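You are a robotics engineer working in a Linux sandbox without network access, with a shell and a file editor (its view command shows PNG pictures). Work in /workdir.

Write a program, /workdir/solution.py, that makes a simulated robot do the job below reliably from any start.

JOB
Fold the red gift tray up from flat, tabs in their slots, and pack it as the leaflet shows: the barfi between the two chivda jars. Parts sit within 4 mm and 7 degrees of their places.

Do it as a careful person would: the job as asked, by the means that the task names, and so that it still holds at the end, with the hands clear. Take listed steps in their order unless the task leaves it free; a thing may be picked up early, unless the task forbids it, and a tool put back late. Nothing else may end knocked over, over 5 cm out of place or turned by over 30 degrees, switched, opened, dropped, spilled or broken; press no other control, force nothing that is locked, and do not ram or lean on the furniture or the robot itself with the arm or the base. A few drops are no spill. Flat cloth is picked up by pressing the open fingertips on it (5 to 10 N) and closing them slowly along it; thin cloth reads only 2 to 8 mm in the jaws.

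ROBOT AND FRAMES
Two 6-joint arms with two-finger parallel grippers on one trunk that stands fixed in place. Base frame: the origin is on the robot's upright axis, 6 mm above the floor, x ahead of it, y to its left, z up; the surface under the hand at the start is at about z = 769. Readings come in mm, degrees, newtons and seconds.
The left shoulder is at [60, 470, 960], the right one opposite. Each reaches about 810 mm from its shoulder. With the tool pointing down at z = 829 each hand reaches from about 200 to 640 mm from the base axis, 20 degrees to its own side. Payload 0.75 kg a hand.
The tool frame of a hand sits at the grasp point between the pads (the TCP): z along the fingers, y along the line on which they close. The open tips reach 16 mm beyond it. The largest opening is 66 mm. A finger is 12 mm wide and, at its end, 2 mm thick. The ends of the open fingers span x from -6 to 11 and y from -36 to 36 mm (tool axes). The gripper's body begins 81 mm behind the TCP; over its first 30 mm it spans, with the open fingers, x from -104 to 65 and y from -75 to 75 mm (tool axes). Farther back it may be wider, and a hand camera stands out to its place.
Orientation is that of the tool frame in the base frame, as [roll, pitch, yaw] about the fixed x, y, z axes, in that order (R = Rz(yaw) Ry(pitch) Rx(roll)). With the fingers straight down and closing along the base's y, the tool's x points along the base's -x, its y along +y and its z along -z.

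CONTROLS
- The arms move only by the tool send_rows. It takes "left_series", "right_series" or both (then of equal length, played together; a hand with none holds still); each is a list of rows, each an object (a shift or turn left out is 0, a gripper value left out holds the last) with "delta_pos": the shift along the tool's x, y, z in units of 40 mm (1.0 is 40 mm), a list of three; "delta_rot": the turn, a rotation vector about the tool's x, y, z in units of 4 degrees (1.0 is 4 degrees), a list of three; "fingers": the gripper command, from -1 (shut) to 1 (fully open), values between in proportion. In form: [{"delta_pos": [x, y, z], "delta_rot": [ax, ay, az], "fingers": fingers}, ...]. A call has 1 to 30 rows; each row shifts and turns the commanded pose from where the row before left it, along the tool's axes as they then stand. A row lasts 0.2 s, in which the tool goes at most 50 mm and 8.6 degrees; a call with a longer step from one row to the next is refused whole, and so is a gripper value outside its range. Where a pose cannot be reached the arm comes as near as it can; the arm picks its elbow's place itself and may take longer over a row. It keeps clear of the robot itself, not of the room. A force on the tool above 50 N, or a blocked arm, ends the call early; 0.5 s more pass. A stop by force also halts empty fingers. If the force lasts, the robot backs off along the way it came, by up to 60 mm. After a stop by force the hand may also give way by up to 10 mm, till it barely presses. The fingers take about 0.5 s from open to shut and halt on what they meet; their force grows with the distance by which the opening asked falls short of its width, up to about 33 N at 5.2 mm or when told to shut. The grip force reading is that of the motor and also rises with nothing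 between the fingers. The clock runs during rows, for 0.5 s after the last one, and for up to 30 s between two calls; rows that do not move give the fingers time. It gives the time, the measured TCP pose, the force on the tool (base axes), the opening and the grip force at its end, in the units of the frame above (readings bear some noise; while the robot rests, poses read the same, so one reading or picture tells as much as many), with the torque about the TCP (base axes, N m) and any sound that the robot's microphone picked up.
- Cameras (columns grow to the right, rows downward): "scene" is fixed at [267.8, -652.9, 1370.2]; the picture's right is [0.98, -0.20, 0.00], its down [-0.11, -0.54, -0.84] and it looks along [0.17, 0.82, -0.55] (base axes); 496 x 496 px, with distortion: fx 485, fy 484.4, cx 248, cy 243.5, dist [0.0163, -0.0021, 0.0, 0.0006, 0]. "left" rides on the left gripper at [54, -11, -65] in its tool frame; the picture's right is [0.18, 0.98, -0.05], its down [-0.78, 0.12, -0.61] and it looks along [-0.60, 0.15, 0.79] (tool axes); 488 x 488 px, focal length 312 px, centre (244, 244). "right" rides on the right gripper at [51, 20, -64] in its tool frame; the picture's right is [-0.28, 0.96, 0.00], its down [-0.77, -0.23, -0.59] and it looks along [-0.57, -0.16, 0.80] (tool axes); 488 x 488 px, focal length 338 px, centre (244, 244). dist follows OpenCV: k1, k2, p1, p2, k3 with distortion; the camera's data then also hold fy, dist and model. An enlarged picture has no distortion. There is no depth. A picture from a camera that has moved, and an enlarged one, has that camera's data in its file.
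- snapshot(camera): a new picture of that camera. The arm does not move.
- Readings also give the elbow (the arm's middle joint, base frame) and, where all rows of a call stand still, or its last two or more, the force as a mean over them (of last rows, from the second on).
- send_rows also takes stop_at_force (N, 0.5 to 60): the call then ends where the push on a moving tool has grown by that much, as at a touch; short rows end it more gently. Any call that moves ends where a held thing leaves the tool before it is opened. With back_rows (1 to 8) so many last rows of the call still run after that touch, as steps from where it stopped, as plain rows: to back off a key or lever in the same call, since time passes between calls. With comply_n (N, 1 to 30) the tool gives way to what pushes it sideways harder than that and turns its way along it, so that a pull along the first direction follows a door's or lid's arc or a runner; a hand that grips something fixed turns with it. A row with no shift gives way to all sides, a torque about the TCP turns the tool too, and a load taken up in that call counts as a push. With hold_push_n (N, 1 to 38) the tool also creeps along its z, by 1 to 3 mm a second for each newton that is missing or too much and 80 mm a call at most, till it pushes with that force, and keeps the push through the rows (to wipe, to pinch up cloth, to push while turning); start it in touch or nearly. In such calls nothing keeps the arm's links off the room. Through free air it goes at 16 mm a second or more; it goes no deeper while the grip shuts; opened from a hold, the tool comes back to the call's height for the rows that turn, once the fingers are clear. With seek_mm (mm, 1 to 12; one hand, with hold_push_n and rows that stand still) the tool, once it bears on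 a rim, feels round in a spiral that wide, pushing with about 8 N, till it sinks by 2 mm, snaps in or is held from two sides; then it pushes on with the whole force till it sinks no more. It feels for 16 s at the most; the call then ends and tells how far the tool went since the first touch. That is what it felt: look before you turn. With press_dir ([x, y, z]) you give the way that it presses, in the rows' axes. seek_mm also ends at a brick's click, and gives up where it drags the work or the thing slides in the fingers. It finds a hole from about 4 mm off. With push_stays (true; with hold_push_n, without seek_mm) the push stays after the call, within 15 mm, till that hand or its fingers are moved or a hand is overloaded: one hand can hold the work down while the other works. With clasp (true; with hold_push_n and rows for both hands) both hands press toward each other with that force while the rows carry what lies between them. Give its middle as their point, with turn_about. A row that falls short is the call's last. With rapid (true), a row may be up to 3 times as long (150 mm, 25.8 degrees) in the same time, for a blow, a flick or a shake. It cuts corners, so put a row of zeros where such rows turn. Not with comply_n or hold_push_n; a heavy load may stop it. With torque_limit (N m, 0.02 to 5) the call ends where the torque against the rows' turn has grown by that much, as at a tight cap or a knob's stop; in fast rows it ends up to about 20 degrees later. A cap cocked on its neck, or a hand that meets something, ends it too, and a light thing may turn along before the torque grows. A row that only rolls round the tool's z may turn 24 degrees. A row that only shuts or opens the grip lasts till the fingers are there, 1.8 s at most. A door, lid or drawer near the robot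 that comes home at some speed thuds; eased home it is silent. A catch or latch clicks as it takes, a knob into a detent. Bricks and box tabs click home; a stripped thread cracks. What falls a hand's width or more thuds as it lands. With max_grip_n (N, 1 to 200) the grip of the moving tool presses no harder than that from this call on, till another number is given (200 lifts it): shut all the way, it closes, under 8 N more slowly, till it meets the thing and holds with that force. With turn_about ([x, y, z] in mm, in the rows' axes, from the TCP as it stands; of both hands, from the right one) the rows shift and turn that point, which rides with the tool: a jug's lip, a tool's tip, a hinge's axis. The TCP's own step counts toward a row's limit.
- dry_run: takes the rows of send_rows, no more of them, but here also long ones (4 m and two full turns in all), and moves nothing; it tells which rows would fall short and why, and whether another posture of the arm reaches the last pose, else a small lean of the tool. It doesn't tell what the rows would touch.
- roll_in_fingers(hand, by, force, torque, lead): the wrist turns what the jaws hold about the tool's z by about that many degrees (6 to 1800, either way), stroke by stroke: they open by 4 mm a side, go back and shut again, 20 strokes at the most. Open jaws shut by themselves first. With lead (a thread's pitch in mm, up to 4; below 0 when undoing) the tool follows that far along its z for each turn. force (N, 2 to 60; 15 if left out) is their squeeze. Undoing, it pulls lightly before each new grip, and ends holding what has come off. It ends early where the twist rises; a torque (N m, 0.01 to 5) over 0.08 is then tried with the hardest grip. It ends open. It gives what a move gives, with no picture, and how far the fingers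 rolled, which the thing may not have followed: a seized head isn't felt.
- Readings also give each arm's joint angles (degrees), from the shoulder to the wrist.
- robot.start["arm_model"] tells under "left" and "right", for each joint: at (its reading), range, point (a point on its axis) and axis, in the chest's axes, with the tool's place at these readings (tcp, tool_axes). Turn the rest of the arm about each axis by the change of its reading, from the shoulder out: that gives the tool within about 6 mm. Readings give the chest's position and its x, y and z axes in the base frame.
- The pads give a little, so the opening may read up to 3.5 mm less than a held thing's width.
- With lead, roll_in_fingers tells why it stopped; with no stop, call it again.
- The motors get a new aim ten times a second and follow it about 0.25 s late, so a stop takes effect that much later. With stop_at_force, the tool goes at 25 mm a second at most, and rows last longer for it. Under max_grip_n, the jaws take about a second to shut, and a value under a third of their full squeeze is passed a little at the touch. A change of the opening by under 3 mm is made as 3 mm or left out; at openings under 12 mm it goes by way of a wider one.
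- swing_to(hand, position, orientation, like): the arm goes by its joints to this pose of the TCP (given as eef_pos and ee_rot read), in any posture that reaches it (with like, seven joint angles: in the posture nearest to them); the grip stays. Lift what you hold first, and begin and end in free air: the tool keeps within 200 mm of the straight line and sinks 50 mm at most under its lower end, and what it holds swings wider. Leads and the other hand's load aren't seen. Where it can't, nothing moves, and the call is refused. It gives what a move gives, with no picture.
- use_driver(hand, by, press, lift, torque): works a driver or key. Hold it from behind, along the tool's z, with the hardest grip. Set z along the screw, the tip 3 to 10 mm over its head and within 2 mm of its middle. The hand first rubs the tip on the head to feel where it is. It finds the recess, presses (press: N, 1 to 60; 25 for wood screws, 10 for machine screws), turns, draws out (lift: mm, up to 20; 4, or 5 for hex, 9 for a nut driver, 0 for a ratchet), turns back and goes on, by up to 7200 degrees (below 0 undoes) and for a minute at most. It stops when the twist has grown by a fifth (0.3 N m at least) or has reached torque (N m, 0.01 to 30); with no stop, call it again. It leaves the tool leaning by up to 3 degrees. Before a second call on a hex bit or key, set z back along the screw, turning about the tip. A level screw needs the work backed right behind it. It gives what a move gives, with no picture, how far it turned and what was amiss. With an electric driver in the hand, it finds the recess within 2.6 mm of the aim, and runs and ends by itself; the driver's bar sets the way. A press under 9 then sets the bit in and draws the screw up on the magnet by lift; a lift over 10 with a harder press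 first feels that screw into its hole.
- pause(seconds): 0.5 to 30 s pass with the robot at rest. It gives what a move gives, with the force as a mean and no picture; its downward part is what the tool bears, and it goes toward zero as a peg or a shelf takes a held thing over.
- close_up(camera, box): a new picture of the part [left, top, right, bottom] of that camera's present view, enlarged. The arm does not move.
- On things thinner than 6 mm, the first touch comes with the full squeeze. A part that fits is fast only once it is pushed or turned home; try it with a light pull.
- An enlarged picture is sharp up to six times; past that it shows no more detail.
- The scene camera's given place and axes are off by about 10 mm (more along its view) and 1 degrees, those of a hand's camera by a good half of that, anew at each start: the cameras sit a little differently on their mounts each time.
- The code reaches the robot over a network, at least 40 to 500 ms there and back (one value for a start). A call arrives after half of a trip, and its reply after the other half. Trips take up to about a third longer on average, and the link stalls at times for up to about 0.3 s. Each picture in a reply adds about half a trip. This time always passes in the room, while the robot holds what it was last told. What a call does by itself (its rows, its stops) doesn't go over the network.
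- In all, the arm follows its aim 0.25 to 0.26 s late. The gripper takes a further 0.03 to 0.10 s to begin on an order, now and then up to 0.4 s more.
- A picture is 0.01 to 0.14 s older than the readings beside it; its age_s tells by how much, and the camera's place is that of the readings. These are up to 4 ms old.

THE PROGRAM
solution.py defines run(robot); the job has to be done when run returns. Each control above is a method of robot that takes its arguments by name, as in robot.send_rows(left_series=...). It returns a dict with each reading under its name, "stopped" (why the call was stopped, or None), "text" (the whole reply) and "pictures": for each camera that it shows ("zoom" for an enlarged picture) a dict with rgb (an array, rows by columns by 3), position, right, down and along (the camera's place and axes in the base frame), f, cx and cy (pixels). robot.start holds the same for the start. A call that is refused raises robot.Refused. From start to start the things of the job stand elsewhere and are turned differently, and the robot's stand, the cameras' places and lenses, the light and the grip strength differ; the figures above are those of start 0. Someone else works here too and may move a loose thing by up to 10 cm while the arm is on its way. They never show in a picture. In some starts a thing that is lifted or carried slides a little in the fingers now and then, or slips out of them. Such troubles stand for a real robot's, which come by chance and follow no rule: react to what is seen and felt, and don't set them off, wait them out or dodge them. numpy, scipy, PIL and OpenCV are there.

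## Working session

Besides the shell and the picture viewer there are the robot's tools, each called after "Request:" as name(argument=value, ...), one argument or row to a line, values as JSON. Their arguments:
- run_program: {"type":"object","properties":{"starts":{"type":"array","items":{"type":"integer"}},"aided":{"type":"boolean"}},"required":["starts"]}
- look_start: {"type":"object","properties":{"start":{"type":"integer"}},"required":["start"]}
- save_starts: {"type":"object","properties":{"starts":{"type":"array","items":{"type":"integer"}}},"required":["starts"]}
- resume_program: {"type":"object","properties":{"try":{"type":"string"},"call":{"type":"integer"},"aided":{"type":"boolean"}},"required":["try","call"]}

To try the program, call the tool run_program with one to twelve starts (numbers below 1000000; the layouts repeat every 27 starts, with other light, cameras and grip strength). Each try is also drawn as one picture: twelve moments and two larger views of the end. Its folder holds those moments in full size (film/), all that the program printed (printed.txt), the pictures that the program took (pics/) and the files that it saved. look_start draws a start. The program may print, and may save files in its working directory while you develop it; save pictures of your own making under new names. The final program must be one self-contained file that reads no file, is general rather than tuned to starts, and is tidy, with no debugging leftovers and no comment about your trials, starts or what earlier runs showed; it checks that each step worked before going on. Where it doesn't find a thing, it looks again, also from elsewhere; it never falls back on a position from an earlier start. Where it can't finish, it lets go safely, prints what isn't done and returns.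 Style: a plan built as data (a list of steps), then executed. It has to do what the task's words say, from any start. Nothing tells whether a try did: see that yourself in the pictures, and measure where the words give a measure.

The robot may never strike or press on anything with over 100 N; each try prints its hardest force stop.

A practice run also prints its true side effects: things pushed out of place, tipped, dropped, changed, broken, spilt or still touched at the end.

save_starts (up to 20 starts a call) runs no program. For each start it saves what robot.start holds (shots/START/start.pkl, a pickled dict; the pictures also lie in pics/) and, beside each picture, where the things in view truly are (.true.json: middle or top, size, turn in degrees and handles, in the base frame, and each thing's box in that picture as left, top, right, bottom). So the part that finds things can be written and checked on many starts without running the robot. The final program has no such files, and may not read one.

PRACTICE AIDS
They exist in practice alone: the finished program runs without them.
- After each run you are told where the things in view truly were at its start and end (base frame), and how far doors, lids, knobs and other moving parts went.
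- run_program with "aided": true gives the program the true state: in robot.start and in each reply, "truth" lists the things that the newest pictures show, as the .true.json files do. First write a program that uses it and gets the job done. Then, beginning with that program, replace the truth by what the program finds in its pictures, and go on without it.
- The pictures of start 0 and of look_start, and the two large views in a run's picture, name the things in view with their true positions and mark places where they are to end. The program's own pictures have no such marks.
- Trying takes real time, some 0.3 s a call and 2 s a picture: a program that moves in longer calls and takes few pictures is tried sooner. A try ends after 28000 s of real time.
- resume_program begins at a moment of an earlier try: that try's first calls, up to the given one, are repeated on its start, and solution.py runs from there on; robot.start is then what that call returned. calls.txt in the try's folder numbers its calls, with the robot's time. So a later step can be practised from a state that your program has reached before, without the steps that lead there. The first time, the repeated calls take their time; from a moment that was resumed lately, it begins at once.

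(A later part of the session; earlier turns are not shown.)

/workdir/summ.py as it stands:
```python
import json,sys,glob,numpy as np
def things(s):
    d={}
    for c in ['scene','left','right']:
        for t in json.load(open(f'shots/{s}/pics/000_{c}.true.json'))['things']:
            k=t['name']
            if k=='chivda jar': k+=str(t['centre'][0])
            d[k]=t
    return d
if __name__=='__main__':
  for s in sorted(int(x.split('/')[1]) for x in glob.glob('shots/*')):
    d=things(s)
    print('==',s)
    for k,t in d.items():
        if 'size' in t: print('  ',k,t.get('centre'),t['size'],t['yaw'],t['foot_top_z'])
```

```bash
cd /workdir && ls -R runs/002_start8; cat runs/002_start8/calls.txt; cut -c1-600 runs/002_start8/printed.txt | head -80; python3 summ.py | grep -A7 "== 2[0-6]" | grep -v "^--"
cat > mont.py <<'E'
import sys
from PIL import Image
out=sys.argv[1]; cols=int(sys.argv[2]); size=int(sys.argv[3]); fs=sys.argv[4:]
rows=(len(fs)+cols-1)//cols
W=Image.new('RGB',(size*cols,size*rows))
from PIL import ImageDraw
for i,f in enumerate(fs):
    im=Image.open(f).convert('RGB'); s=size/max(im.size); im=im.resize((int(im.size[0]*s),int(im.size[1]*s)),Image.LANCZOS)
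    ImageDraw.Draw(im).text((3,3),f.split('/')[-1],fill=(255,255,0))
    W.paste(im,(size*(i%cols),size*(i//cols)))
W.save(out)
E
python3 mont.py pics/m1.png 4 500 runs/002_start8/pics/*zoom*.png
```

```text
runs/002_start8:
calls.txt
film
film.png
pics
printed.txt
solution.py

runs/002_start8/film:
00_0s.png
01_0s.png
02_0s.png
03_6s.png
04_6s.png
05_6s.png
06_6s.png
07_6s.png
08_6s.png
09_6s.png
10_6s.png
11_6s.png

runs/002_start8/pics:
000_left.json
000_left.png
000_right.json
000_right.png
000_scene.json
000_scene.png
001_zoom.json
001_zoom.png
002_zoom.json
002_zoom.png
003_zoom.json
003_zoom.png
004_zoom.json
004_zoom.png
005_zoom.json
005_zoom.png
006_zoom.json
006_zoom.png
007_zoom.json
007_zoom.png
008_zoom.json
008_zoom.png
009_left.json
009_left.png
1 0.2 s close_up
2 0.6 s close_up
3 1.0 s close_up
4 1.4 s close_up
5 1.8 s close_up
6 2.1 s close_up
7 2.5 s close_up
8 2.9 s close_up
9 3.3 s snapshot
10 4.4 s send_rows
11 5.7 s pause
12 6.0 s dry_run
['Refused', 'start']
2.06 times; it has an f, cx and cy of its own {'position': array([ 148.5, -739.6, 1804.5]), 'right': array([ 0.8987, -0.4385,  0.    ]), 'down': array([-0.3126, -0.6406, -0.7014]), 'along': array([ 0.3075,  0.6303, -0.7128]), 'f': 1412.8, 'cx': 85.6, 'cy': 410.7, 'age_s': 0.076, 'rgb': (496, 496, 3)}
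5.49 times; it has an f, cx and cy of its own {'position': array([ 148.5, -739.6, 1804.5]), 'right': array([ 0.8987, -0.4385,  0.    ]), 'down': array([-0.3126, -0.6406, -0.7014]), 'along': array([ 0.3075,  0.6303, -0.7128]), 'f': 3762.2, 'cx': -73.8, 'cy': 1065.3, 'age_s': 0.052, 'rgb': (496, 496, 3)}
5.49 times; it has an f, cx and cy of its own {'position': array([ 148.5, -739.6, 1804.5]), 'right': array([ 0.8987, -0.4385,  0.    ]), 'down': array([-0.3126, -0.6406, -0.7014]), 'along': array([ 0.3075,  0.6303, -0.7128]), 'f': 3762.2, 'cx': -431.3, 'cy': 873.0, 'age_s': 0.09, 'rgb': (496, 496, 3)}
5.50 times; it has an f, cx and cy of its own {'position': array([ 148.5, -739.6, 1804.5]), 'right': array([ 0.8987, -0.4385,  0.    ]), 'down': array([-0.3126, -0.6406, -0.7014]), 'along': array([ 0.3075,  0.6303, -0.7128]), 'f': 3772.7, 'cx': 63.5, 'cy': 708.7, 'age_s': 0.082, 'rgb': (496, 496, 3)}
4.95 times; it has an f, cx and cy of its own {'position': array([ 148.5, -739.6, 1804.5]), 'right': array([ 0.8987, -0.4385,  0.    ]), 'down': array([-0.3126, -0.6406, -0.7014]), 'along': array([ 0.3075,  0.6303, -0.7128]), 'f': 3394.5, 'cx': -240.5, 'cy': 489.3, 'age_s': 0.054, 'rgb': (496, 496, 3)}
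2.54 times; it has an f, cx and cy of its own {'position': array([ 148.5, -739.6, 1804.5]), 'right': array([ 0.8987, -0.4385,  0.    ]), 'down': array([-0.3126, -0.6406, -0.7014]), 'along': array([ 0.3075,  0.6303, -0.7128]), 'f': 1740.8, 'cx': 385.4, 'cy': 187.4, 'age_s': 0.092, 'rgb': (496, 496, 3)}
3.81 times; it has an f, cx and cy of its own {'position': array([ 148.5, -739.6, 1804.5]), 'right': array([ 0.8987, -0.4385,  0.    ]), 'down': array([-0.3126, -0.6406, -0.7014]), 'along': array([ 0.3075,  0.6303, -0.7128]), 'f': 2613.0, 'cx': 349.2, 'cy': -23.9, 'age_s': 0.084, 'rgb': (496, 496, 3)}
3.09 times; it has an f, cx and cy of its own {'position': array([ 148.5, -739.6, 1804.5]), 'right': array([ 0.8987, -0.4385,  0.    ]), 'down': array([-0.3126, -0.6406, -0.7014]), 'along': array([ 0.3075,  0.6303, -0.7128]), 'f': 2118.4, 'cx': 702.0, 'cy': 461.0, 'age_s': 0.076, 'rgb': (496, 496, 3)}
dict_keys(['stopped', 'text', 'taken', 'truth', 'pictures'])
dict_keys(['stopped', 'text', 'time_s', 'left_eef_pos', 'left_ee_rot', 'left_force', 'left_torque', 'left_grip_width', 'left_finger_force', 'left_joint angles', 'left_elbow', 'right_eef_pos', 'right_ee_rot', 'right_force', 'right_torque', 'right_grip_width', 'right_finger_force', 'right_joint angles', 'right_elbow', "left joints allow a turn about the tool's z of", 'chest position', 'chest axes', 'truth', 'pictures']) time_s: 4.4
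left_eef_pos: [281.8, 64.8, 1043.7]
left_ee_rot: [178.5, -1.0, 179.8]
left_force: [5.8, -11.3, 4.3]
left_torque: [0.07, 0.0, 0.03]
left_grip_width: 66.0
left_finger_force: 0.0
left_joint angles: [61.2, 22.4, 0.0, 62.1, 0.2, 97.3, 61.0]
left_elbow: [142.0, 321.1, 1215.0]
right_eef_pos: [289.1, -750.5, 994.0]
right_ee_rot: [178.8, -1.0, 179.9]
right_force: [-1.1, 1.0, -0.2]
right_torque: [-0.07, -0.08, 0.0]
right_grip_width: 66.0
right_finger_force: 0.1
right_joint angles: [-50.7, 2.8, 0.0, 99.3, -0.1, 79.5, -50.6]
right_elbow: [107.1, -527.1, 1257.1]
left joints allow a turn about the tool's z of: [230.0, -110.0]
chest position: [0.1, -0.0, 960.0]
chest axes: [[1.0, 0.0, 0.0], [0.0, 1.0, 0.0], [0.0, 0.0, 1.0]] dict_keys([])
[{'name': 'gift tray', 'centre': [477.0, 176.0, 801.0], 'size': [216.0, 138.0, 3.0], 'yaw': -90.0, 'tilt': 0, 'foot_top_z': [799.0, 802.0]}, {'name': 'barfi pack', 'centre': [691.0, -263.0, 826.0], 'size': [90.0, 45.0, 32.0], 'yaw': 165.0, 'tilt': 0, 'foot_top_z': [810.0, 842.0]}, {'name': 'chivda jar', 'centre': [491.0, -208.0, 835.0], 'size': [52.0, 52.0, 51.0], 'yaw': -50.0, 'tilt': 0, 'foot_top_z': [810.0, 861.0]}, {'name': 'chivda jar', 'centre': [605.0, -262.0, 835.0], 'size': [52.0, 52.0, 51.0], 'yaw': -161.0, 'tilt': 0, 'foot_top_z': [810.0, 861.0]}, {'name': 'gift tray right front ear
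dict_keys(['stopped', 'text', 'time_s', 'left_eef_pos', 'left_ee_rot', 'left_force', 'left_mean force', 'left_torque', 'left_grip_width', 'left_finger_force', 'left_joint angles', 'left_elbow', 'right_eef_pos', 'right_ee_rot', 'right_force', 'right_mean force', 'right_torque', 'right_grip_width', 'right_finger_force', 'right_joint angles', 'right_elbow', 'chest position', 'chest axes', 'truth', 'pictures']) time_s: 5.7
left_eef_pos: [282.0, 64.7, 1042.8]
left_ee_rot: [178.5, -1.0, 179.8]
left_force: [6.7, -10.6, 3.4]
left_mean force: [6.34, -11.72, 4.07]
left_torque: [0.04, 0.1, 0.02]
left_grip_width: 66.0
left_finger_force: 0.0
left_joint angles: [61.2, 22.4, 0.0, 62.2, 0.2, 97.1, 61.0]
left_elbow: [142.0, 321.1, 1215.0]
right_eef_pos: [289.1, -750.5, 994.0]
right_ee_rot: [178.8, -1.0, 179.9]
right_force: [-1.3, 0.9, -0.5]
right_mean force: [-0.96, 0.8, -0.75]
right_torque: [-0.09, -0.08, -0.02]
right_grip_width: 66.0
right_finger_force: 0.1
right_joint angles: [-50.7, 2.8, 0.0, 99.3, -0.1, 79.5, -50.6]
right_elbow: [107.1, -527.1, 1257.1]
chest position: [0.1, -0.0, 960.0]
chest axes: [[1.0, 0.0, 0.0], [0.0, 1.0, 0.0], [0.0, 0.0, 1.0]] dict_keys([])
{'stopped': None, 'text': 'every row is in reach', 'every row is in reach': '', 'truth': [{'name': 'gift tray', 'centre': [477.0, 176.0, 801.0], 'size': [216.0, 138.0, 3.0], 'yaw': -90.0, 'tilt': 0, 'foot_top_z': [799.0, 802.0]}, {'name': 'barfi pack', 'centre': [691.0, -263.0, 826.0], 'size': [90.0, 45.0, 32.0], 'yaw': 165.0, 'tilt': 0, 'foot_top_z': [810.0, 842.0]}, {'name': 'chivda jar', 'centre': [491.0, -208.0, 835.0], 'size': [52.0, 52.0, 51.0], 'yaw': -50.0, 'tilt': 0, 'foot_top_z': [810.0, 861.0]}, {'name': 'chivda jar', 'centre': [605.0, -262.0, 835.0], 'size': [52.0, 52.0, 51.0], 'ya
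== 20
   gift tray [437.0, 271.0, 776.0] [216.0, 138.0, 3.0] -61.0 [775.0, 778.0]
   barfi pack [545.0, -196.0, 801.0] [90.0, 45.0, 32.0] -46.0 [785.0, 817.0]
   chivda jar335.0 [335.0, -150.0, 810.0] [52.0, 52.0, 51.0] -175.0 [785.0, 836.0]
   chivda jar449.0 [449.0, -197.0, 810.0] [52.0, 52.0, 51.0] 48.0 [785.0, 836.0]
   snack board [443.0, -166.0, 780.0] [128.0, 318.0, 10.0] -98.0 [775.0, 785.0]
== 21
   gift tray [555.0, 262.0, 796.0] [216.0, 138.0, 3.0] -92.0 [794.0, 797.0]
   barfi pack [616.0, -127.0, 819.0] [90.0, 45.0, 32.0] 91.0 [803.0, 835.0]
   chivda jar443.0 [443.0, -104.0, 829.0] [52.0, 52.0, 51.0] -14.0 [803.0, 854.0]
   chivda jar524.0 [524.0, -87.0, 829.0] [52.0, 52.0, 51.0] 118.0 [803.0, 854.0]
   snack board [529.0, -108.0, 799.0] [130.0, 312.0, 9.0] -92.0 [794.0, 803.0]
== 22
   gift tray [453.0, 68.0, 782.0] [216.0, 138.0, 3.0] -87.0 [780.0, 783.0]
   barfi pack [582.0, -321.0, 805.0] [90.0, 45.0, 32.0] -68.0 [789.0, 821.0]
   chivda jar400.0 [400.0, -328.0, 815.0] [52.0, 52.0, 51.0] -176.0 [789.0, 840.0]
   chivda jar510.0 [510.0, -326.0, 815.0] [52.0, 52.0, 51.0] 177.0 [789.0, 840.0]
   kitchen roll [488.0, -573.0, 895.0] [112.0, 112.0, 230.0] 40.0 [780.0, 1010.0]
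== 23
   gift tray [421.0, 216.0, 733.0] [216.0, 138.0, 3.0] -71.0 [731.0, 734.0]
   barfi pack [550.0, -121.0, 758.0] [90.0, 45.0, 32.0] 143.0 [742.0, 774.0]
   chivda jar377.0 [377.0, -173.0, 768.0] [52.0, 52.0, 51.0] 86.0 [742.0, 793.0]
   chivda jar439.0 [439.0, -134.0, 768.0] [52.0, 52.0, 51.0] 51.0 [742.0, 793.0]
   snack board [448.0, -150.0, 737.0] [125.0, 297.0, 11.0] -74.0 [731.0, 742.0]
== 24
   gift tray [484.0, 192.0, 745.0] [216.0, 138.0, 3.0] -89.0 [743.0, 746.0]
   barfi pack [557.0, -142.0, 770.0] [90.0, 45.0, 32.0] 110.0 [754.0, 786.0]
   chivda jar338.0 [338.0, -121.0, 779.0] [52.0, 52.0, 51.0] 47.0 [754.0, 805.0]
   chivda jar458.0 [458.0, -116.0, 779.0] [52.0, 52.0, 51.0] -81.0 [754.0, 805.0]
   snack board [448.0, -141.0, 748.0] [137.0, 298.0, 10.0] -98.0 [743.0, 754.0]
   kitchen roll [630.0, -404.0, 858.0] [112.0, 112.0, 230.0] -61.0 [743.0, 973.0]
== 25
   gift tray [400.0, 222.0, 720.0] [216.0, 138.0, 3.0] -74.0 [718.0, 721.0]
   barfi pack [509.0, -157.0, 745.0] [90.0, 45.0, 32.0] 124.0 [729.0, 761.0]
   chivda jar374.0 [374.0, -204.0, 754.0] [52.0, 52.0, 51.0] -68.0 [729.0, 780.0]
   chivda jar455.0 [455.0, -186.0, 754.0] [52.0, 52.0, 51.0] 41.0 [729.0, 780.0]
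   snack board [440.0, -182.0, 724.0] [132.0, 302.0, 10.0] -80.0 [718.0, 729.0]
== 26
   gift tray [456.0, 303.0, 767.0] [216.0, 138.0, 3.0] -71.0 [766.0, 769.0]
   barfi pack [560.0, -118.0, 792.0] [90.0, 45.0, 32.0] 12.0 [776.0, 808.0]
   chivda jar392.0 [392.0, -71.0, 801.0] [52.0, 52.0, 51.0] -37.0 [776.0, 827.0]
   chivda jar451.0 [451.0, -105.0, 801.0] [52.0, 52.0, 51.0] -70.0 [776.0, 827.0]
   snack board [470.0, -97.0, 771.0] [137.0, 320.0, 10.0] -105.0 [766.0, 776.0]
   press plunger [626.0, -366.0, 848.0] [45.0, 45.0, 165.0] 126.0 [766.0, 931.0]
```

View /workdir/pics/m1.png

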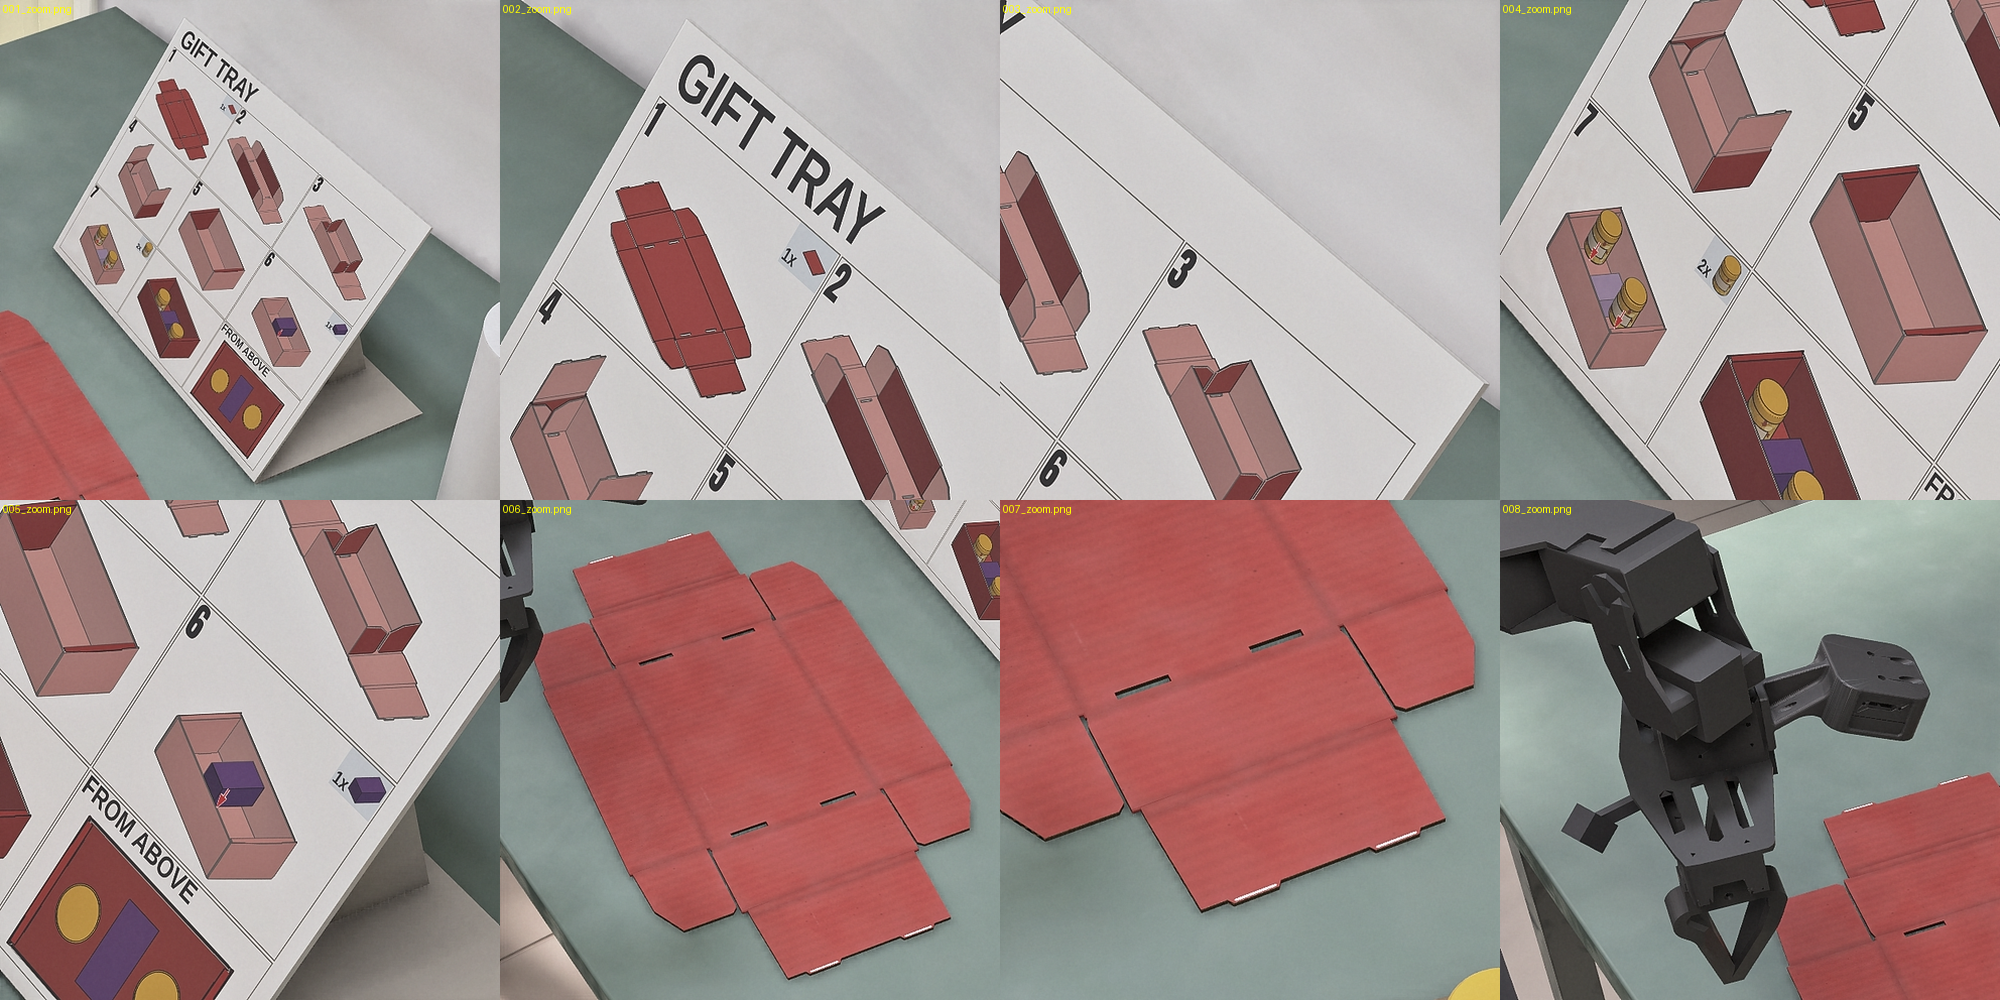

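View /workdir/runs/002_start8/film.png

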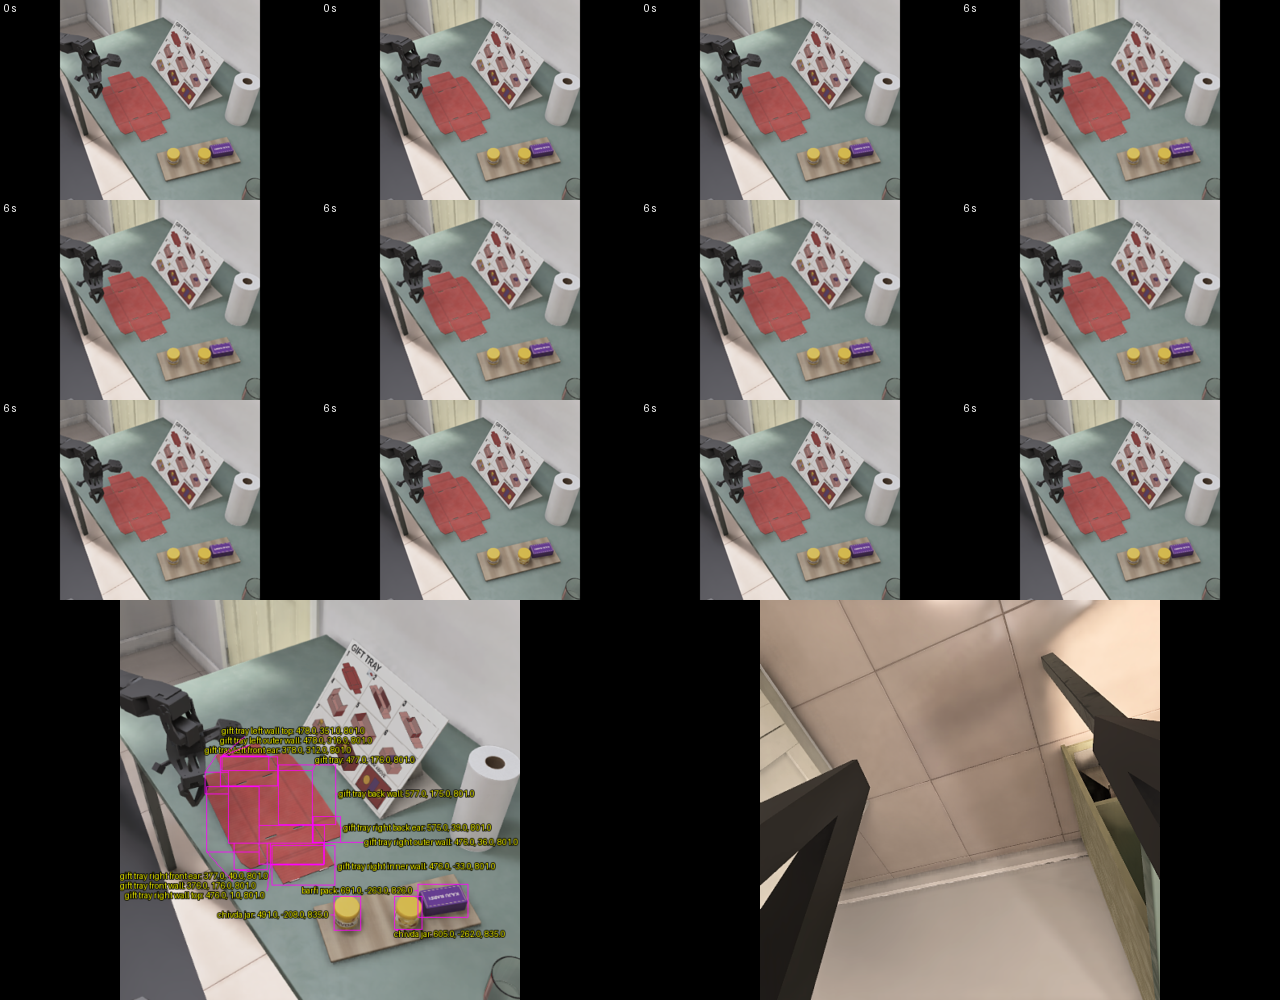

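```bash
cd /workdir && cat > geo.py <<'E'
import numpy as np, pickle, cv2
from summ import things
from collections import defaultdict
acc=defaultdict(list)
ims=[]
for s in range(27):
    d=things(s)
    c=np.array(d['gift tray']['centre']); y=np.radians(d['gift tray']['yaw'])
    R=np.array([[np.cos(y),np.sin(y),0],[-np.sin(y),np.cos(y),0],[0,0,1]])
    for k,t in d.items():
        if 'pivot' in t:
            kk=k.replace('left ','').replace('right ','').replace('front ','').replace('back ','')
            acc[kk+' c'].append(np.abs(R@(np.array(t['centre'])-c)))
            acc[kk+' p'].append(np.abs(R@(np.array(t['pivot'])-c)))
            if 'handles' in t: acc[kk+' h'].append(np.abs(R@(np.array(t['handles'][0])-c)))
    z=d['gift tray']['foot_top_z'][0]
    acc['th'].append(np.diff(d['gift tray']['foot_top_z']))
    st=pickle.load(open(f'shots/{s}/start.pkl','rb')); p=st['pictures']['scene']
    xs=np.arange(950,50,-4.); ys=np.arange(800,-600,-4.)
    Y,X=np.meshgrid(ys,xs); P=np.stack([X,Y,np.full_like(X,z)],-1)-p['position']
    a=P@p['right']/(P@p['along']); b=P@p['down']/(P@p['along']); r2=a*a+b*b; k=1+p['dist'][0]*r2+p['dist'][1]*r2*r2
    im=cv2.remap(p['rgb'],(a*k*p['f']+p['cx']).astype('f4'),(b*k*p['fy']+p['cy']).astype('f4'),cv2.INTER_LINEAR)
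    for sy,col in((470,(255,255,0)),(-470,(0,255,255))):
        for r in (590,730): cv2.circle(im,(int((800-sy)/4),int((950-60)/4)),r//4,col,1)
    cv2.putText(im,str(s),(5,20),0,0.7,(255,255,255),2)
    for x in (200,300): cv2.line(im,(0,(950-x)//4),(15,(950-x)//4),(255,255,255))
    ims.append(im)
    from scipy.spatial.transform import Rotation as Ro
    o=[]
    for h in ('left','right'):
        Rt=Ro.from_euler('xyz',st[h+'_ee_rot'],degrees=True).as_matrix(); q=st['pictures'][h]
        o.append((np.round(Rt.T@(q['position']-st[h+'_eef_pos'])).astype(int).tolist(),np.round(Rt.T@q['along'],2).tolist(),int(q['f']),q['rgb'].shape[:2],q.get('dist')))
    if s<12: print(s,np.round(p['position']),p['f'],p['rgb'].shape[:2],p['model'],p['dist'][:2],o)
for k,v in acc.items(): print(k,np.mean(v,0).round(1),np.std(v,0).round(1),len(v))
ims+= [ims[0]*0]*3
cv2.imwrite('pics/top.png',np.vstack([np.hstack(ims[i*5:i*5+5]) for i in range(6)])[...,::-1])
E
python3 geo.py; pip list 2>/dev/null | head -40
```

```text
0 [ 268. -653. 1370.] 485.0 (496, 496) radial [ 0.0163 -0.0021] [([55, -9, -66], [-0.59, 0.15, 0.79], 312, (488, 488), None), ([52, 20, -64], [-0.57, -0.16, 0.81], 338, (488, 488), None)]
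1 [ 260.  732. 1634.] 438.8 (496, 496) radial [ 0.0155 -0.0088] [([50, -16, -62], [-0.51, 0.18, 0.84], 360, (488, 488), None), ([47, 18, -66], [-0.58, -0.21, 0.79], 320, (488, 488), None)]
2 [ 315.  438. 1654.] 478.1 (496, 496) radial [ 0.0417 -0.0146] [([51, -9, -68], [-0.62, 0.12, 0.77], 304, (488, 488), None), ([51, 10, -64], [-0.63, -0.16, 0.76], 348, (488, 488), None)]
3 [ 261.  849. 1367.] 557.0 (496, 496) radial [0.0314 0.0045] [([53, -12, -62], [-0.58, 0.1, 0.8], 308, (488, 488), None), ([45, 9, -62], [-0.61, -0.18, 0.77], 339, (488, 488), None)]
4 [  41. -798. 1674.] 488.3 (496, 496) radial [-0.0059 -0.    ] [([52, -8, -62], [-0.57, 0.19, 0.8], 315, (488, 488), None), ([50, 18, -65], [-0.58, -0.11, 0.81], 358, (488, 488), None)]
5 [ 179. 1129. 1585.] 676.0 (496, 496) radial [ 0.023  -0.0098] [([46, -13, -64], [-0.57, 0.19, 0.8], 346, (488, 488), None), ([52, 13, -66], [-0.6, -0.1, 0.8], 311, (488, 488), None)]
6 [  36.  911. 1365.] 554.3 (496, 496) radial [ 0.004  -0.0025] [([53, -14, -66], [-0.58, 0.11, 0.8], 315, (488, 488), None), ([48, 17, -63], [-0.6, -0.15, 0.78], 335, (488, 488), None)]
7 [ 120. 1074. 1781.] 676.0 (496, 496) radial [-0.013   0.0066] [([45, -15, -64], [-0.6, 0.2, 0.77], 346, (488, 488), None), ([48, 7, -62], [-0.53, -0.14, 0.83], 303, (488, 488), None)]
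8 [ 148. -740. 1804.] 685.4 (496, 496) radial [-0.0208 -0.001 ] [([45, -14, -63], [-0.61, 0.16, 0.78], 314, (488, 488), None), ([51, 9, -65], [-0.57, -0.17, 0.8], 360, (488, 488), None)]
9 [ 593.  733. 1570.] 479.8 (496, 496) radial [ 0.0291 -0.0037] [([51, -6, -62], [-0.59, 0.12, 0.79], 353, (488, 488), None), ([51, 10, -63], [-0.54, -0.1, 0.83], 293, (488, 488), None)]
10 [ 202.  825. 1461.] 480.8 (496, 496) radial [ 0.0032 -0.0011] [([51, -6, -65], [-0.55, 0.08, 0.83], 342, (488, 488), None), ([47, 7, -62], [-0.63, -0.11, 0.76], 323, (488, 488), None)]
11 [ 182.  679. 1494.] 511.9 (496, 496) radial [ 0.0575 -0.0273] [([47, -7, -62], [-0.56, 0.19, 0.81], 316, (488, 488), None), ([53, 8, -67], [-0.62, -0.19, 0.76], 343, (488, 488), None)]
gift tray wall c [  0.6 100.6   0. ] [0.4 0.5 0. ] 50
gift tray wall p [ 0.5 69.   0. ] [0.3 0.3 0. ] 50
gift tray ear c [136.1  99.2   0. ] [0.7 0.8 0. ] 88
gift tray ear p [104.9 101.2   0. ] [0.7 0.7 0. ] 88
gift tray ear h [161.9  95.2   0. ] [0.7 1.  0. ] 88
gift tray outer wall c [140.    0.7   0. ] [0.4 0.5 0. ] 51
gift tray outer wall p [108.3   0.6   0. ] [0.4 0.4 0. ] 51
gift tray wall top c [175.   1.   0.] [0.4 0.5 0. ] 49
gift tray wall top p [171.3   0.9   0. ] [0.4 0.5 0. ] 49
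gift tray inner wall c [209.3   1.2   0. ] [0.3 0.5 0. ] 33
gift tray inner wall p [178.2   0.9   0. ] [0.3 0.5 0. ] 33
gift tray inner wall h [232.5   1.2   0. ] [0.4 0.6 0. ] 33
th [3.] [0.] 27
```

View /workdir/pics/top.png

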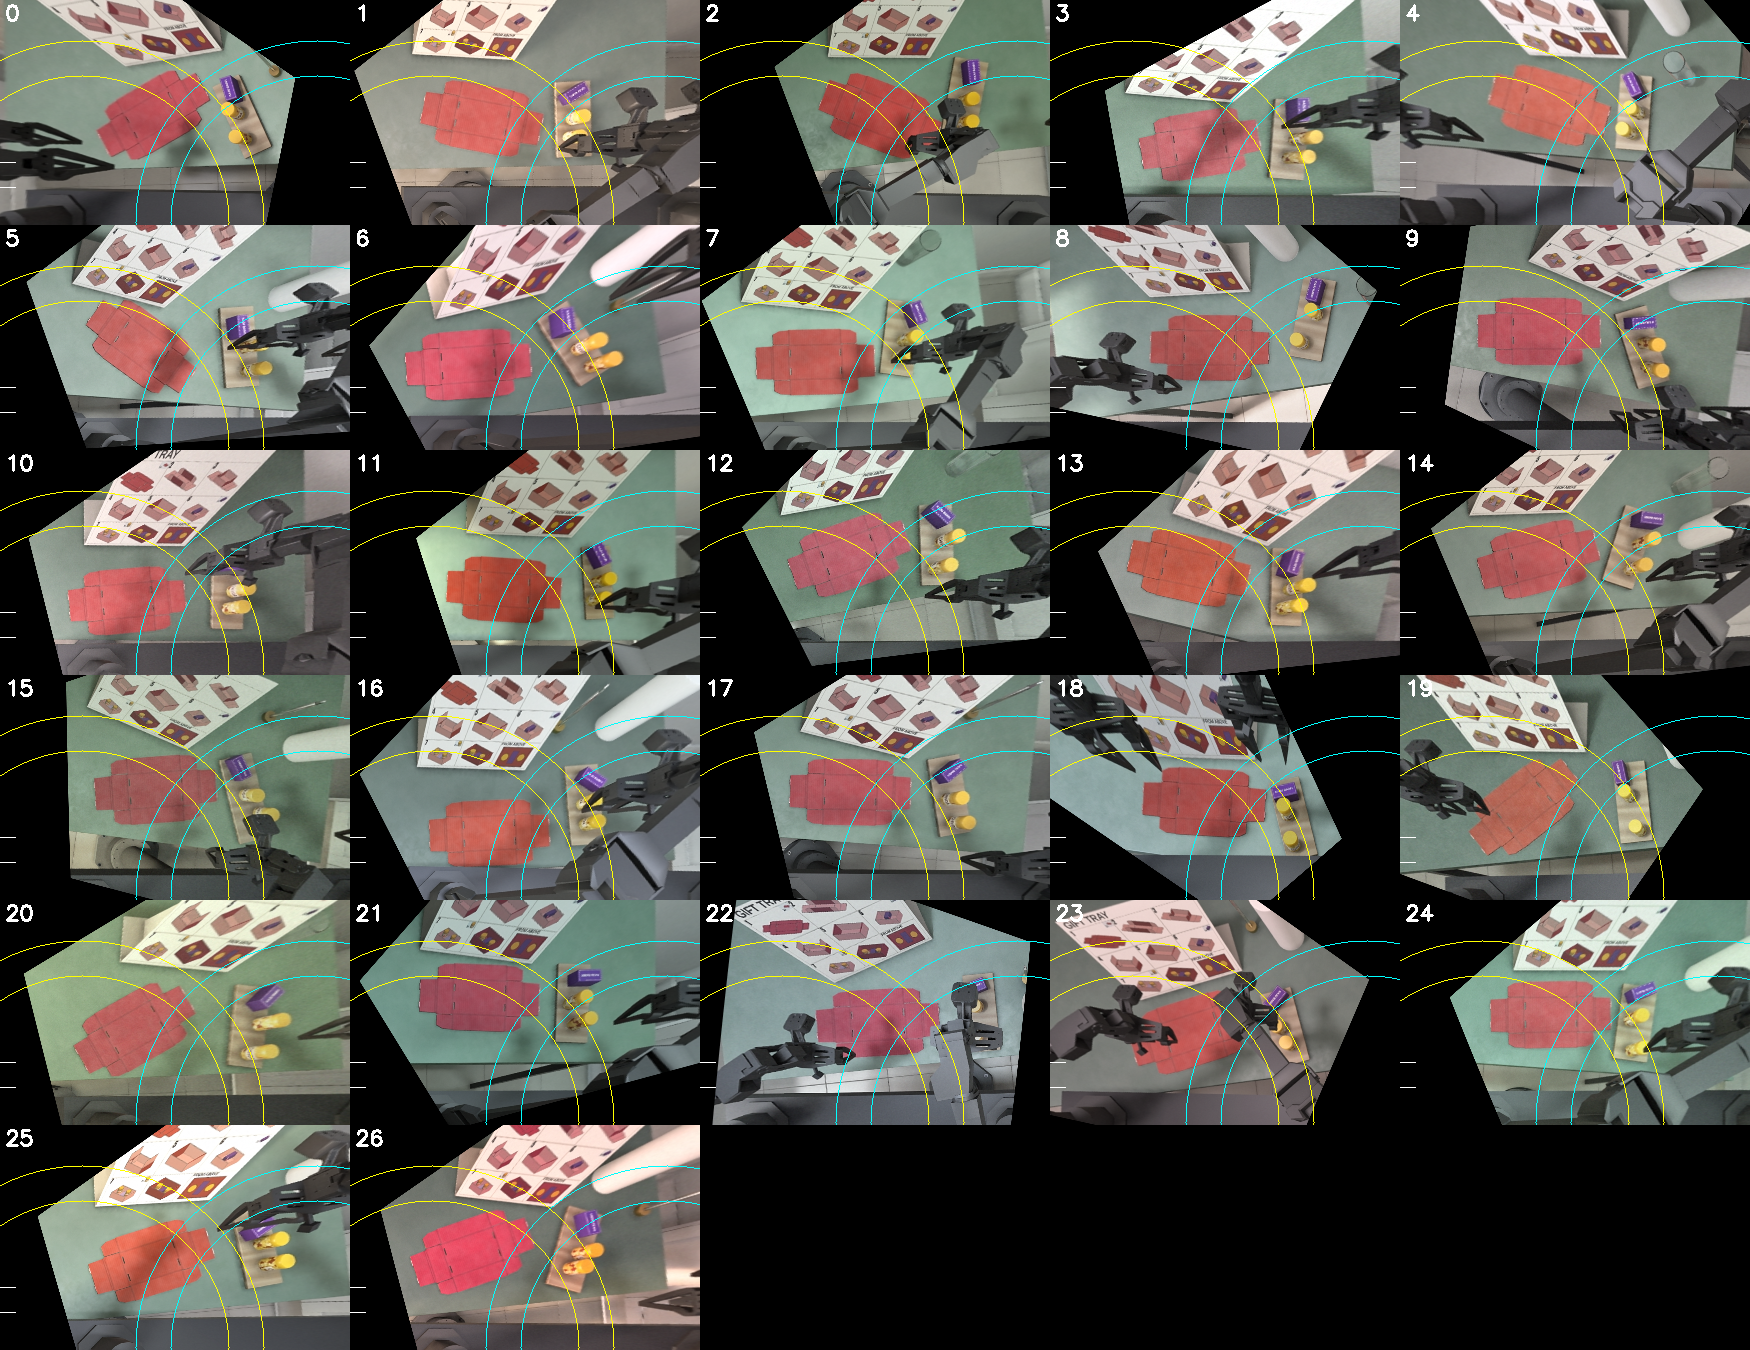

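Request:
save_starts(
  starts=[27,28,54,55],
)

```text
shots/27: start.pkl, pics/000_scene.true.json, pics/000_right.true.json, pics/000_left.true.json
shots/28: start.pkl, pics/000_scene.true.json, pics/000_right.true.json, pics/000_left.true.json
shots/54: start.pkl, pics/000_scene.true.json, pics/000_right.true.json, pics/000_left.true.json
shots/55: start.pkl, pics/000_scene.true.json, pics/000_right.true.json, pics/000_left.true.json
```

```bash
cd /workdir && python3 summ.py | grep -A3 -E "== (0|1|27|28|54|55)$" | grep -v "^--"; cat > rect.py <<'E'
import numpy as np, json, cv2
p=json.load(open('runs/002_start8/pics/006_zoom.json')); im=cv2.imread('runs/002_start8/pics/006_zoom.png')
us=np.arange(-270,270,1/3); vs=np.arange(165,-165,-1/3)
U,V=np.meshgrid(us,vs); y=np.radians(-90.4)
P=np.stack([477+U*np.cos(y)-V*np.sin(y),176+U*np.sin(y)+V*np.cos(y),np.full_like(U,802)],-1)-p['position']
a=P@p['right']/(P@p['along']); b=P@p['down']/(P@p['along'])
cv2.imwrite('pics/r.png',cv2.remap(im,(a*p['f']+p['cx']).astype('f4'),(b*p['f']+p['cy']).astype('f4'),cv2.INTER_CUBIC))
E
python3 rect.py; python3 -c "
import pickle
for s in (0,27,54):
    d=pickle.load(open(f'shots/{s}/start.pkl','rb')); print(d['pictures']['scene']['position'],d['left_eef_pos'],d['right_eef_pos'])
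for s in range(27):
    d=pickle.load(open(f'shots/{s}/start.pkl','rb')); print(s,d['left_eef_pos'],d['right_eef_pos'],d['arm_model']['left']['point'][1],d['chest position'],d['pictures']['scene']['model'])
"
```

```text
== 0
   gift tray [483.0, 211.0, 771.0] [216.0, 138.0, 3.0] -60.0 [769.0, 772.0]
   barfi pack [573.0, -141.0, 796.0] [90.0, 45.0, 32.0] 17.0 [780.0, 812.0]
   chivda jar385.0 [385.0, -188.0, 805.0] [52.0, 52.0, 51.0] 149.0 [780.0, 831.0]
== 1
   gift tray [449.0, 283.0, 783.0] [216.0, 138.0, 3.0] -101.0 [781.0, 784.0]
   barfi pack [541.0, -59.0, 808.0] [90.0, 45.0, 32.0] 122.0 [792.0, 824.0]
   chivda jar371.0 [371.0, -60.0, 817.0] [52.0, 52.0, 51.0] 83.0 [792.0, 843.0]
== 27
   gift tray [483.0, 211.0, 771.0] [216.0, 138.0, 3.0] -60.0 [769.0, 772.0]
   barfi pack [573.0, -141.0, 796.0] [90.0, 45.0, 32.0] 17.0 [780.0, 812.0]
   chivda jar385.0 [385.0, -188.0, 805.0] [52.0, 52.0, 51.0] 149.0 [780.0, 831.0]
== 28
   gift tray [449.0, 283.0, 783.0] [216.0, 138.0, 3.0] -101.0 [781.0, 784.0]
   barfi pack [541.0, -59.0, 808.0] [90.0, 45.0, 32.0] 122.0 [792.0, 824.0]
   chivda jar371.0 [371.0, -60.0, 817.0] [52.0, 52.0, 51.0] 83.0 [792.0, 843.0]
== 54
   gift tray [483.0, 211.0, 771.0] [216.0, 138.0, 3.0] -60.0 [769.0, 772.0]
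   barfi pack [573.0, -141.0, 796.0] [90.0, 45.0, 32.0] 17.0 [780.0, 812.0]
   chivda jar385.0 [385.0, -188.0, 805.0] [52.0, 52.0, 51.0] 149.0 [780.0, 831.0]
== 55
   gift tray [449.0, 283.0, 783.0] [216.0, 138.0, 3.0] -101.0 [781.0, 784.0]
   barfi pack [541.0, -59.0, 808.0] [90.0, 45.0, 32.0] 122.0 [792.0, 824.0]
   chivda jar371.0 [371.0, -60.0, 817.0] [52.0, 52.0, 51.0] 83.0 [792.0, 843.0]
[ 267.8 -652.9 1370.2] [334.1, 114.4, 1003.3] [267.0, -110.8, 1083.1]
[ 128.2  741.6 1507.9] [261.2, 126.2, 1095.9] [314.4, -161.4, 1104.1]
[  83.7  781.5 1431.8] [320.8, 149.2, 1015.7] [333.0, -115.3, 1040.5]
0 [334.1, 114.4, 1003.3] [267.0, -110.8, 1083.1] [60.0, 470.0, 0.0] [-0.1, -0.0, 960.1] radial
1 [301.8, 186.6, 1082.3] [347.3, -53.3, 1027.0] [60.0, 470.0, 0.0] [-0.1, 0.1, 960.0] radial
2 [349.8, 45.6, 1010.8] [432.3, -361.9, 1035.6] [60.0, 470.0, 0.0] [0.1, -0.2, 960.1] radial
3 [385.3, 159.8, 956.6] [324.1, -140.4, 988.8] [60.0, 470.0, 0.0] [-0.0, 0.0, 960.0] radial
4 [266.6, 114.9, 1085.9] [330.8, -710.9, 1010.0] [60.0, 470.0, 0.0] [-0.0, -0.1, 960.0] radial
5 [397.4, 127.0, 966.9] [373.9, -185.0, 966.1] [60.0, 470.0, 0.0] [0.1, -0.0, 960.0] radial
6 [350.2, 288.6, 1057.4] [280.7, -65.3, 1077.7] [60.0, 470.0, 0.0] [0.0, 0.1, 960.1] radial
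7 [358.0, 215.2, 1013.8] [373.9, -650.2, 993.5] [60.0, 470.0, 0.0] [0.1, -0.2, 959.9] radial
8 [281.9, 66.0, 1068.0] [289.1, -750.6, 994.0] [60.0, 470.0, 0.0] [0.1, -0.0, 960.0] radial
9 [323.9, 142.2, 994.4] [328.4, -129.6, 994.0] [60.0, 470.0, 0.0] [-0.1, -0.0, 959.9] radial
10 [381.4, 248.4, 972.6] [333.3, -113.7, 996.5] [60.0, 470.0, 0.0] [-0.0, 0.0, 960.1] radial
11 [273.7, 95.8, 1068.3] [341.2, -241.2, 1043.7] [60.0, 470.0, 0.0] [0.1, -0.2, 960.0] radial
12 [317.4, 155.4, 1026.1] [332.2, -118.2, 995.7] [60.0, 470.0, 0.0] [0.0, 0.0, 959.9] radial
13 [327.5, 133.2, 1003.0] [334.0, -113.7, 1038.0] [60.0, 470.0, 0.0] [0.0, -0.1, 960.1] radial
14 [330.5, 125.2, 1052.8] [367.2, -198.7, 1017.9] [60.0, 470.0, 0.0] [-0.0, 0.1, 959.9] radial
15 [321.6, 147.6, 1008.6] [368.4, -196.1, 1030.5] [60.0, 470.0, 0.0] [-0.1, -0.1, 960.0] radial
16 [321.9, 148.1, 1019.4] [343.8, -75.0, 1013.8] [60.0, 470.0, 0.0] [-0.0, -0.0, 959.9] radial
17 [276.2, 87.5, 1063.1] [267.8, -109.0, 1064.8] [60.0, 470.0, 0.0] [0.2, -0.1, 959.8] radial
18 [323.9, 142.1, 994.9] [376.6, -179.1, 970.3] [60.0, 470.0, 0.0] [-0.0, 0.0, 960.0] radial
19 [298.3, 192.0, 1118.0] [350.8, -685.5, 994.1] [60.0, 470.0, 0.0] [-0.1, 0.0, 959.8] radial
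20 [335.2, 111.6, 1042.6] [386.1, -156.2, 978.3] [60.0, 470.0, 0.0] [-0.0, -0.1, 960.2] radial
21 [308.8, 174.4, 1113.0] [279.7, -69.6, 1079.1] [60.0, 470.0, 0.0] [-0.1, 0.1, 959.9] radial
22 [348.3, 56.8, 984.1] [390.3, -410.6, 1109.0] [60.0, 470.0, 0.0] [-0.1, -0.0, 960.0] radial
23 [332.7, 118.8, 1012.2] [381.0, -168.3, 976.3] [60.0, 470.0, 0.0] [-0.0, -0.0, 959.8] radial
24 [272.7, 97.5, 1054.8] [311.8, -167.3, 1044.8] [60.0, 470.0, 0.0] [-0.1, 0.0, 959.9] radial
25 [426.8, 211.0, 950.5] [370.5, -193.0, 1027.7] [60.0, 470.0, 0.0] [-0.2, 0.0, 959.9] radial
26 [260.7, 128.0, 1079.9] [331.4, -120.1, 1020.5] [60.0, 470.0, 0.0] [-0.1, 0.0, 960.0] radial
```

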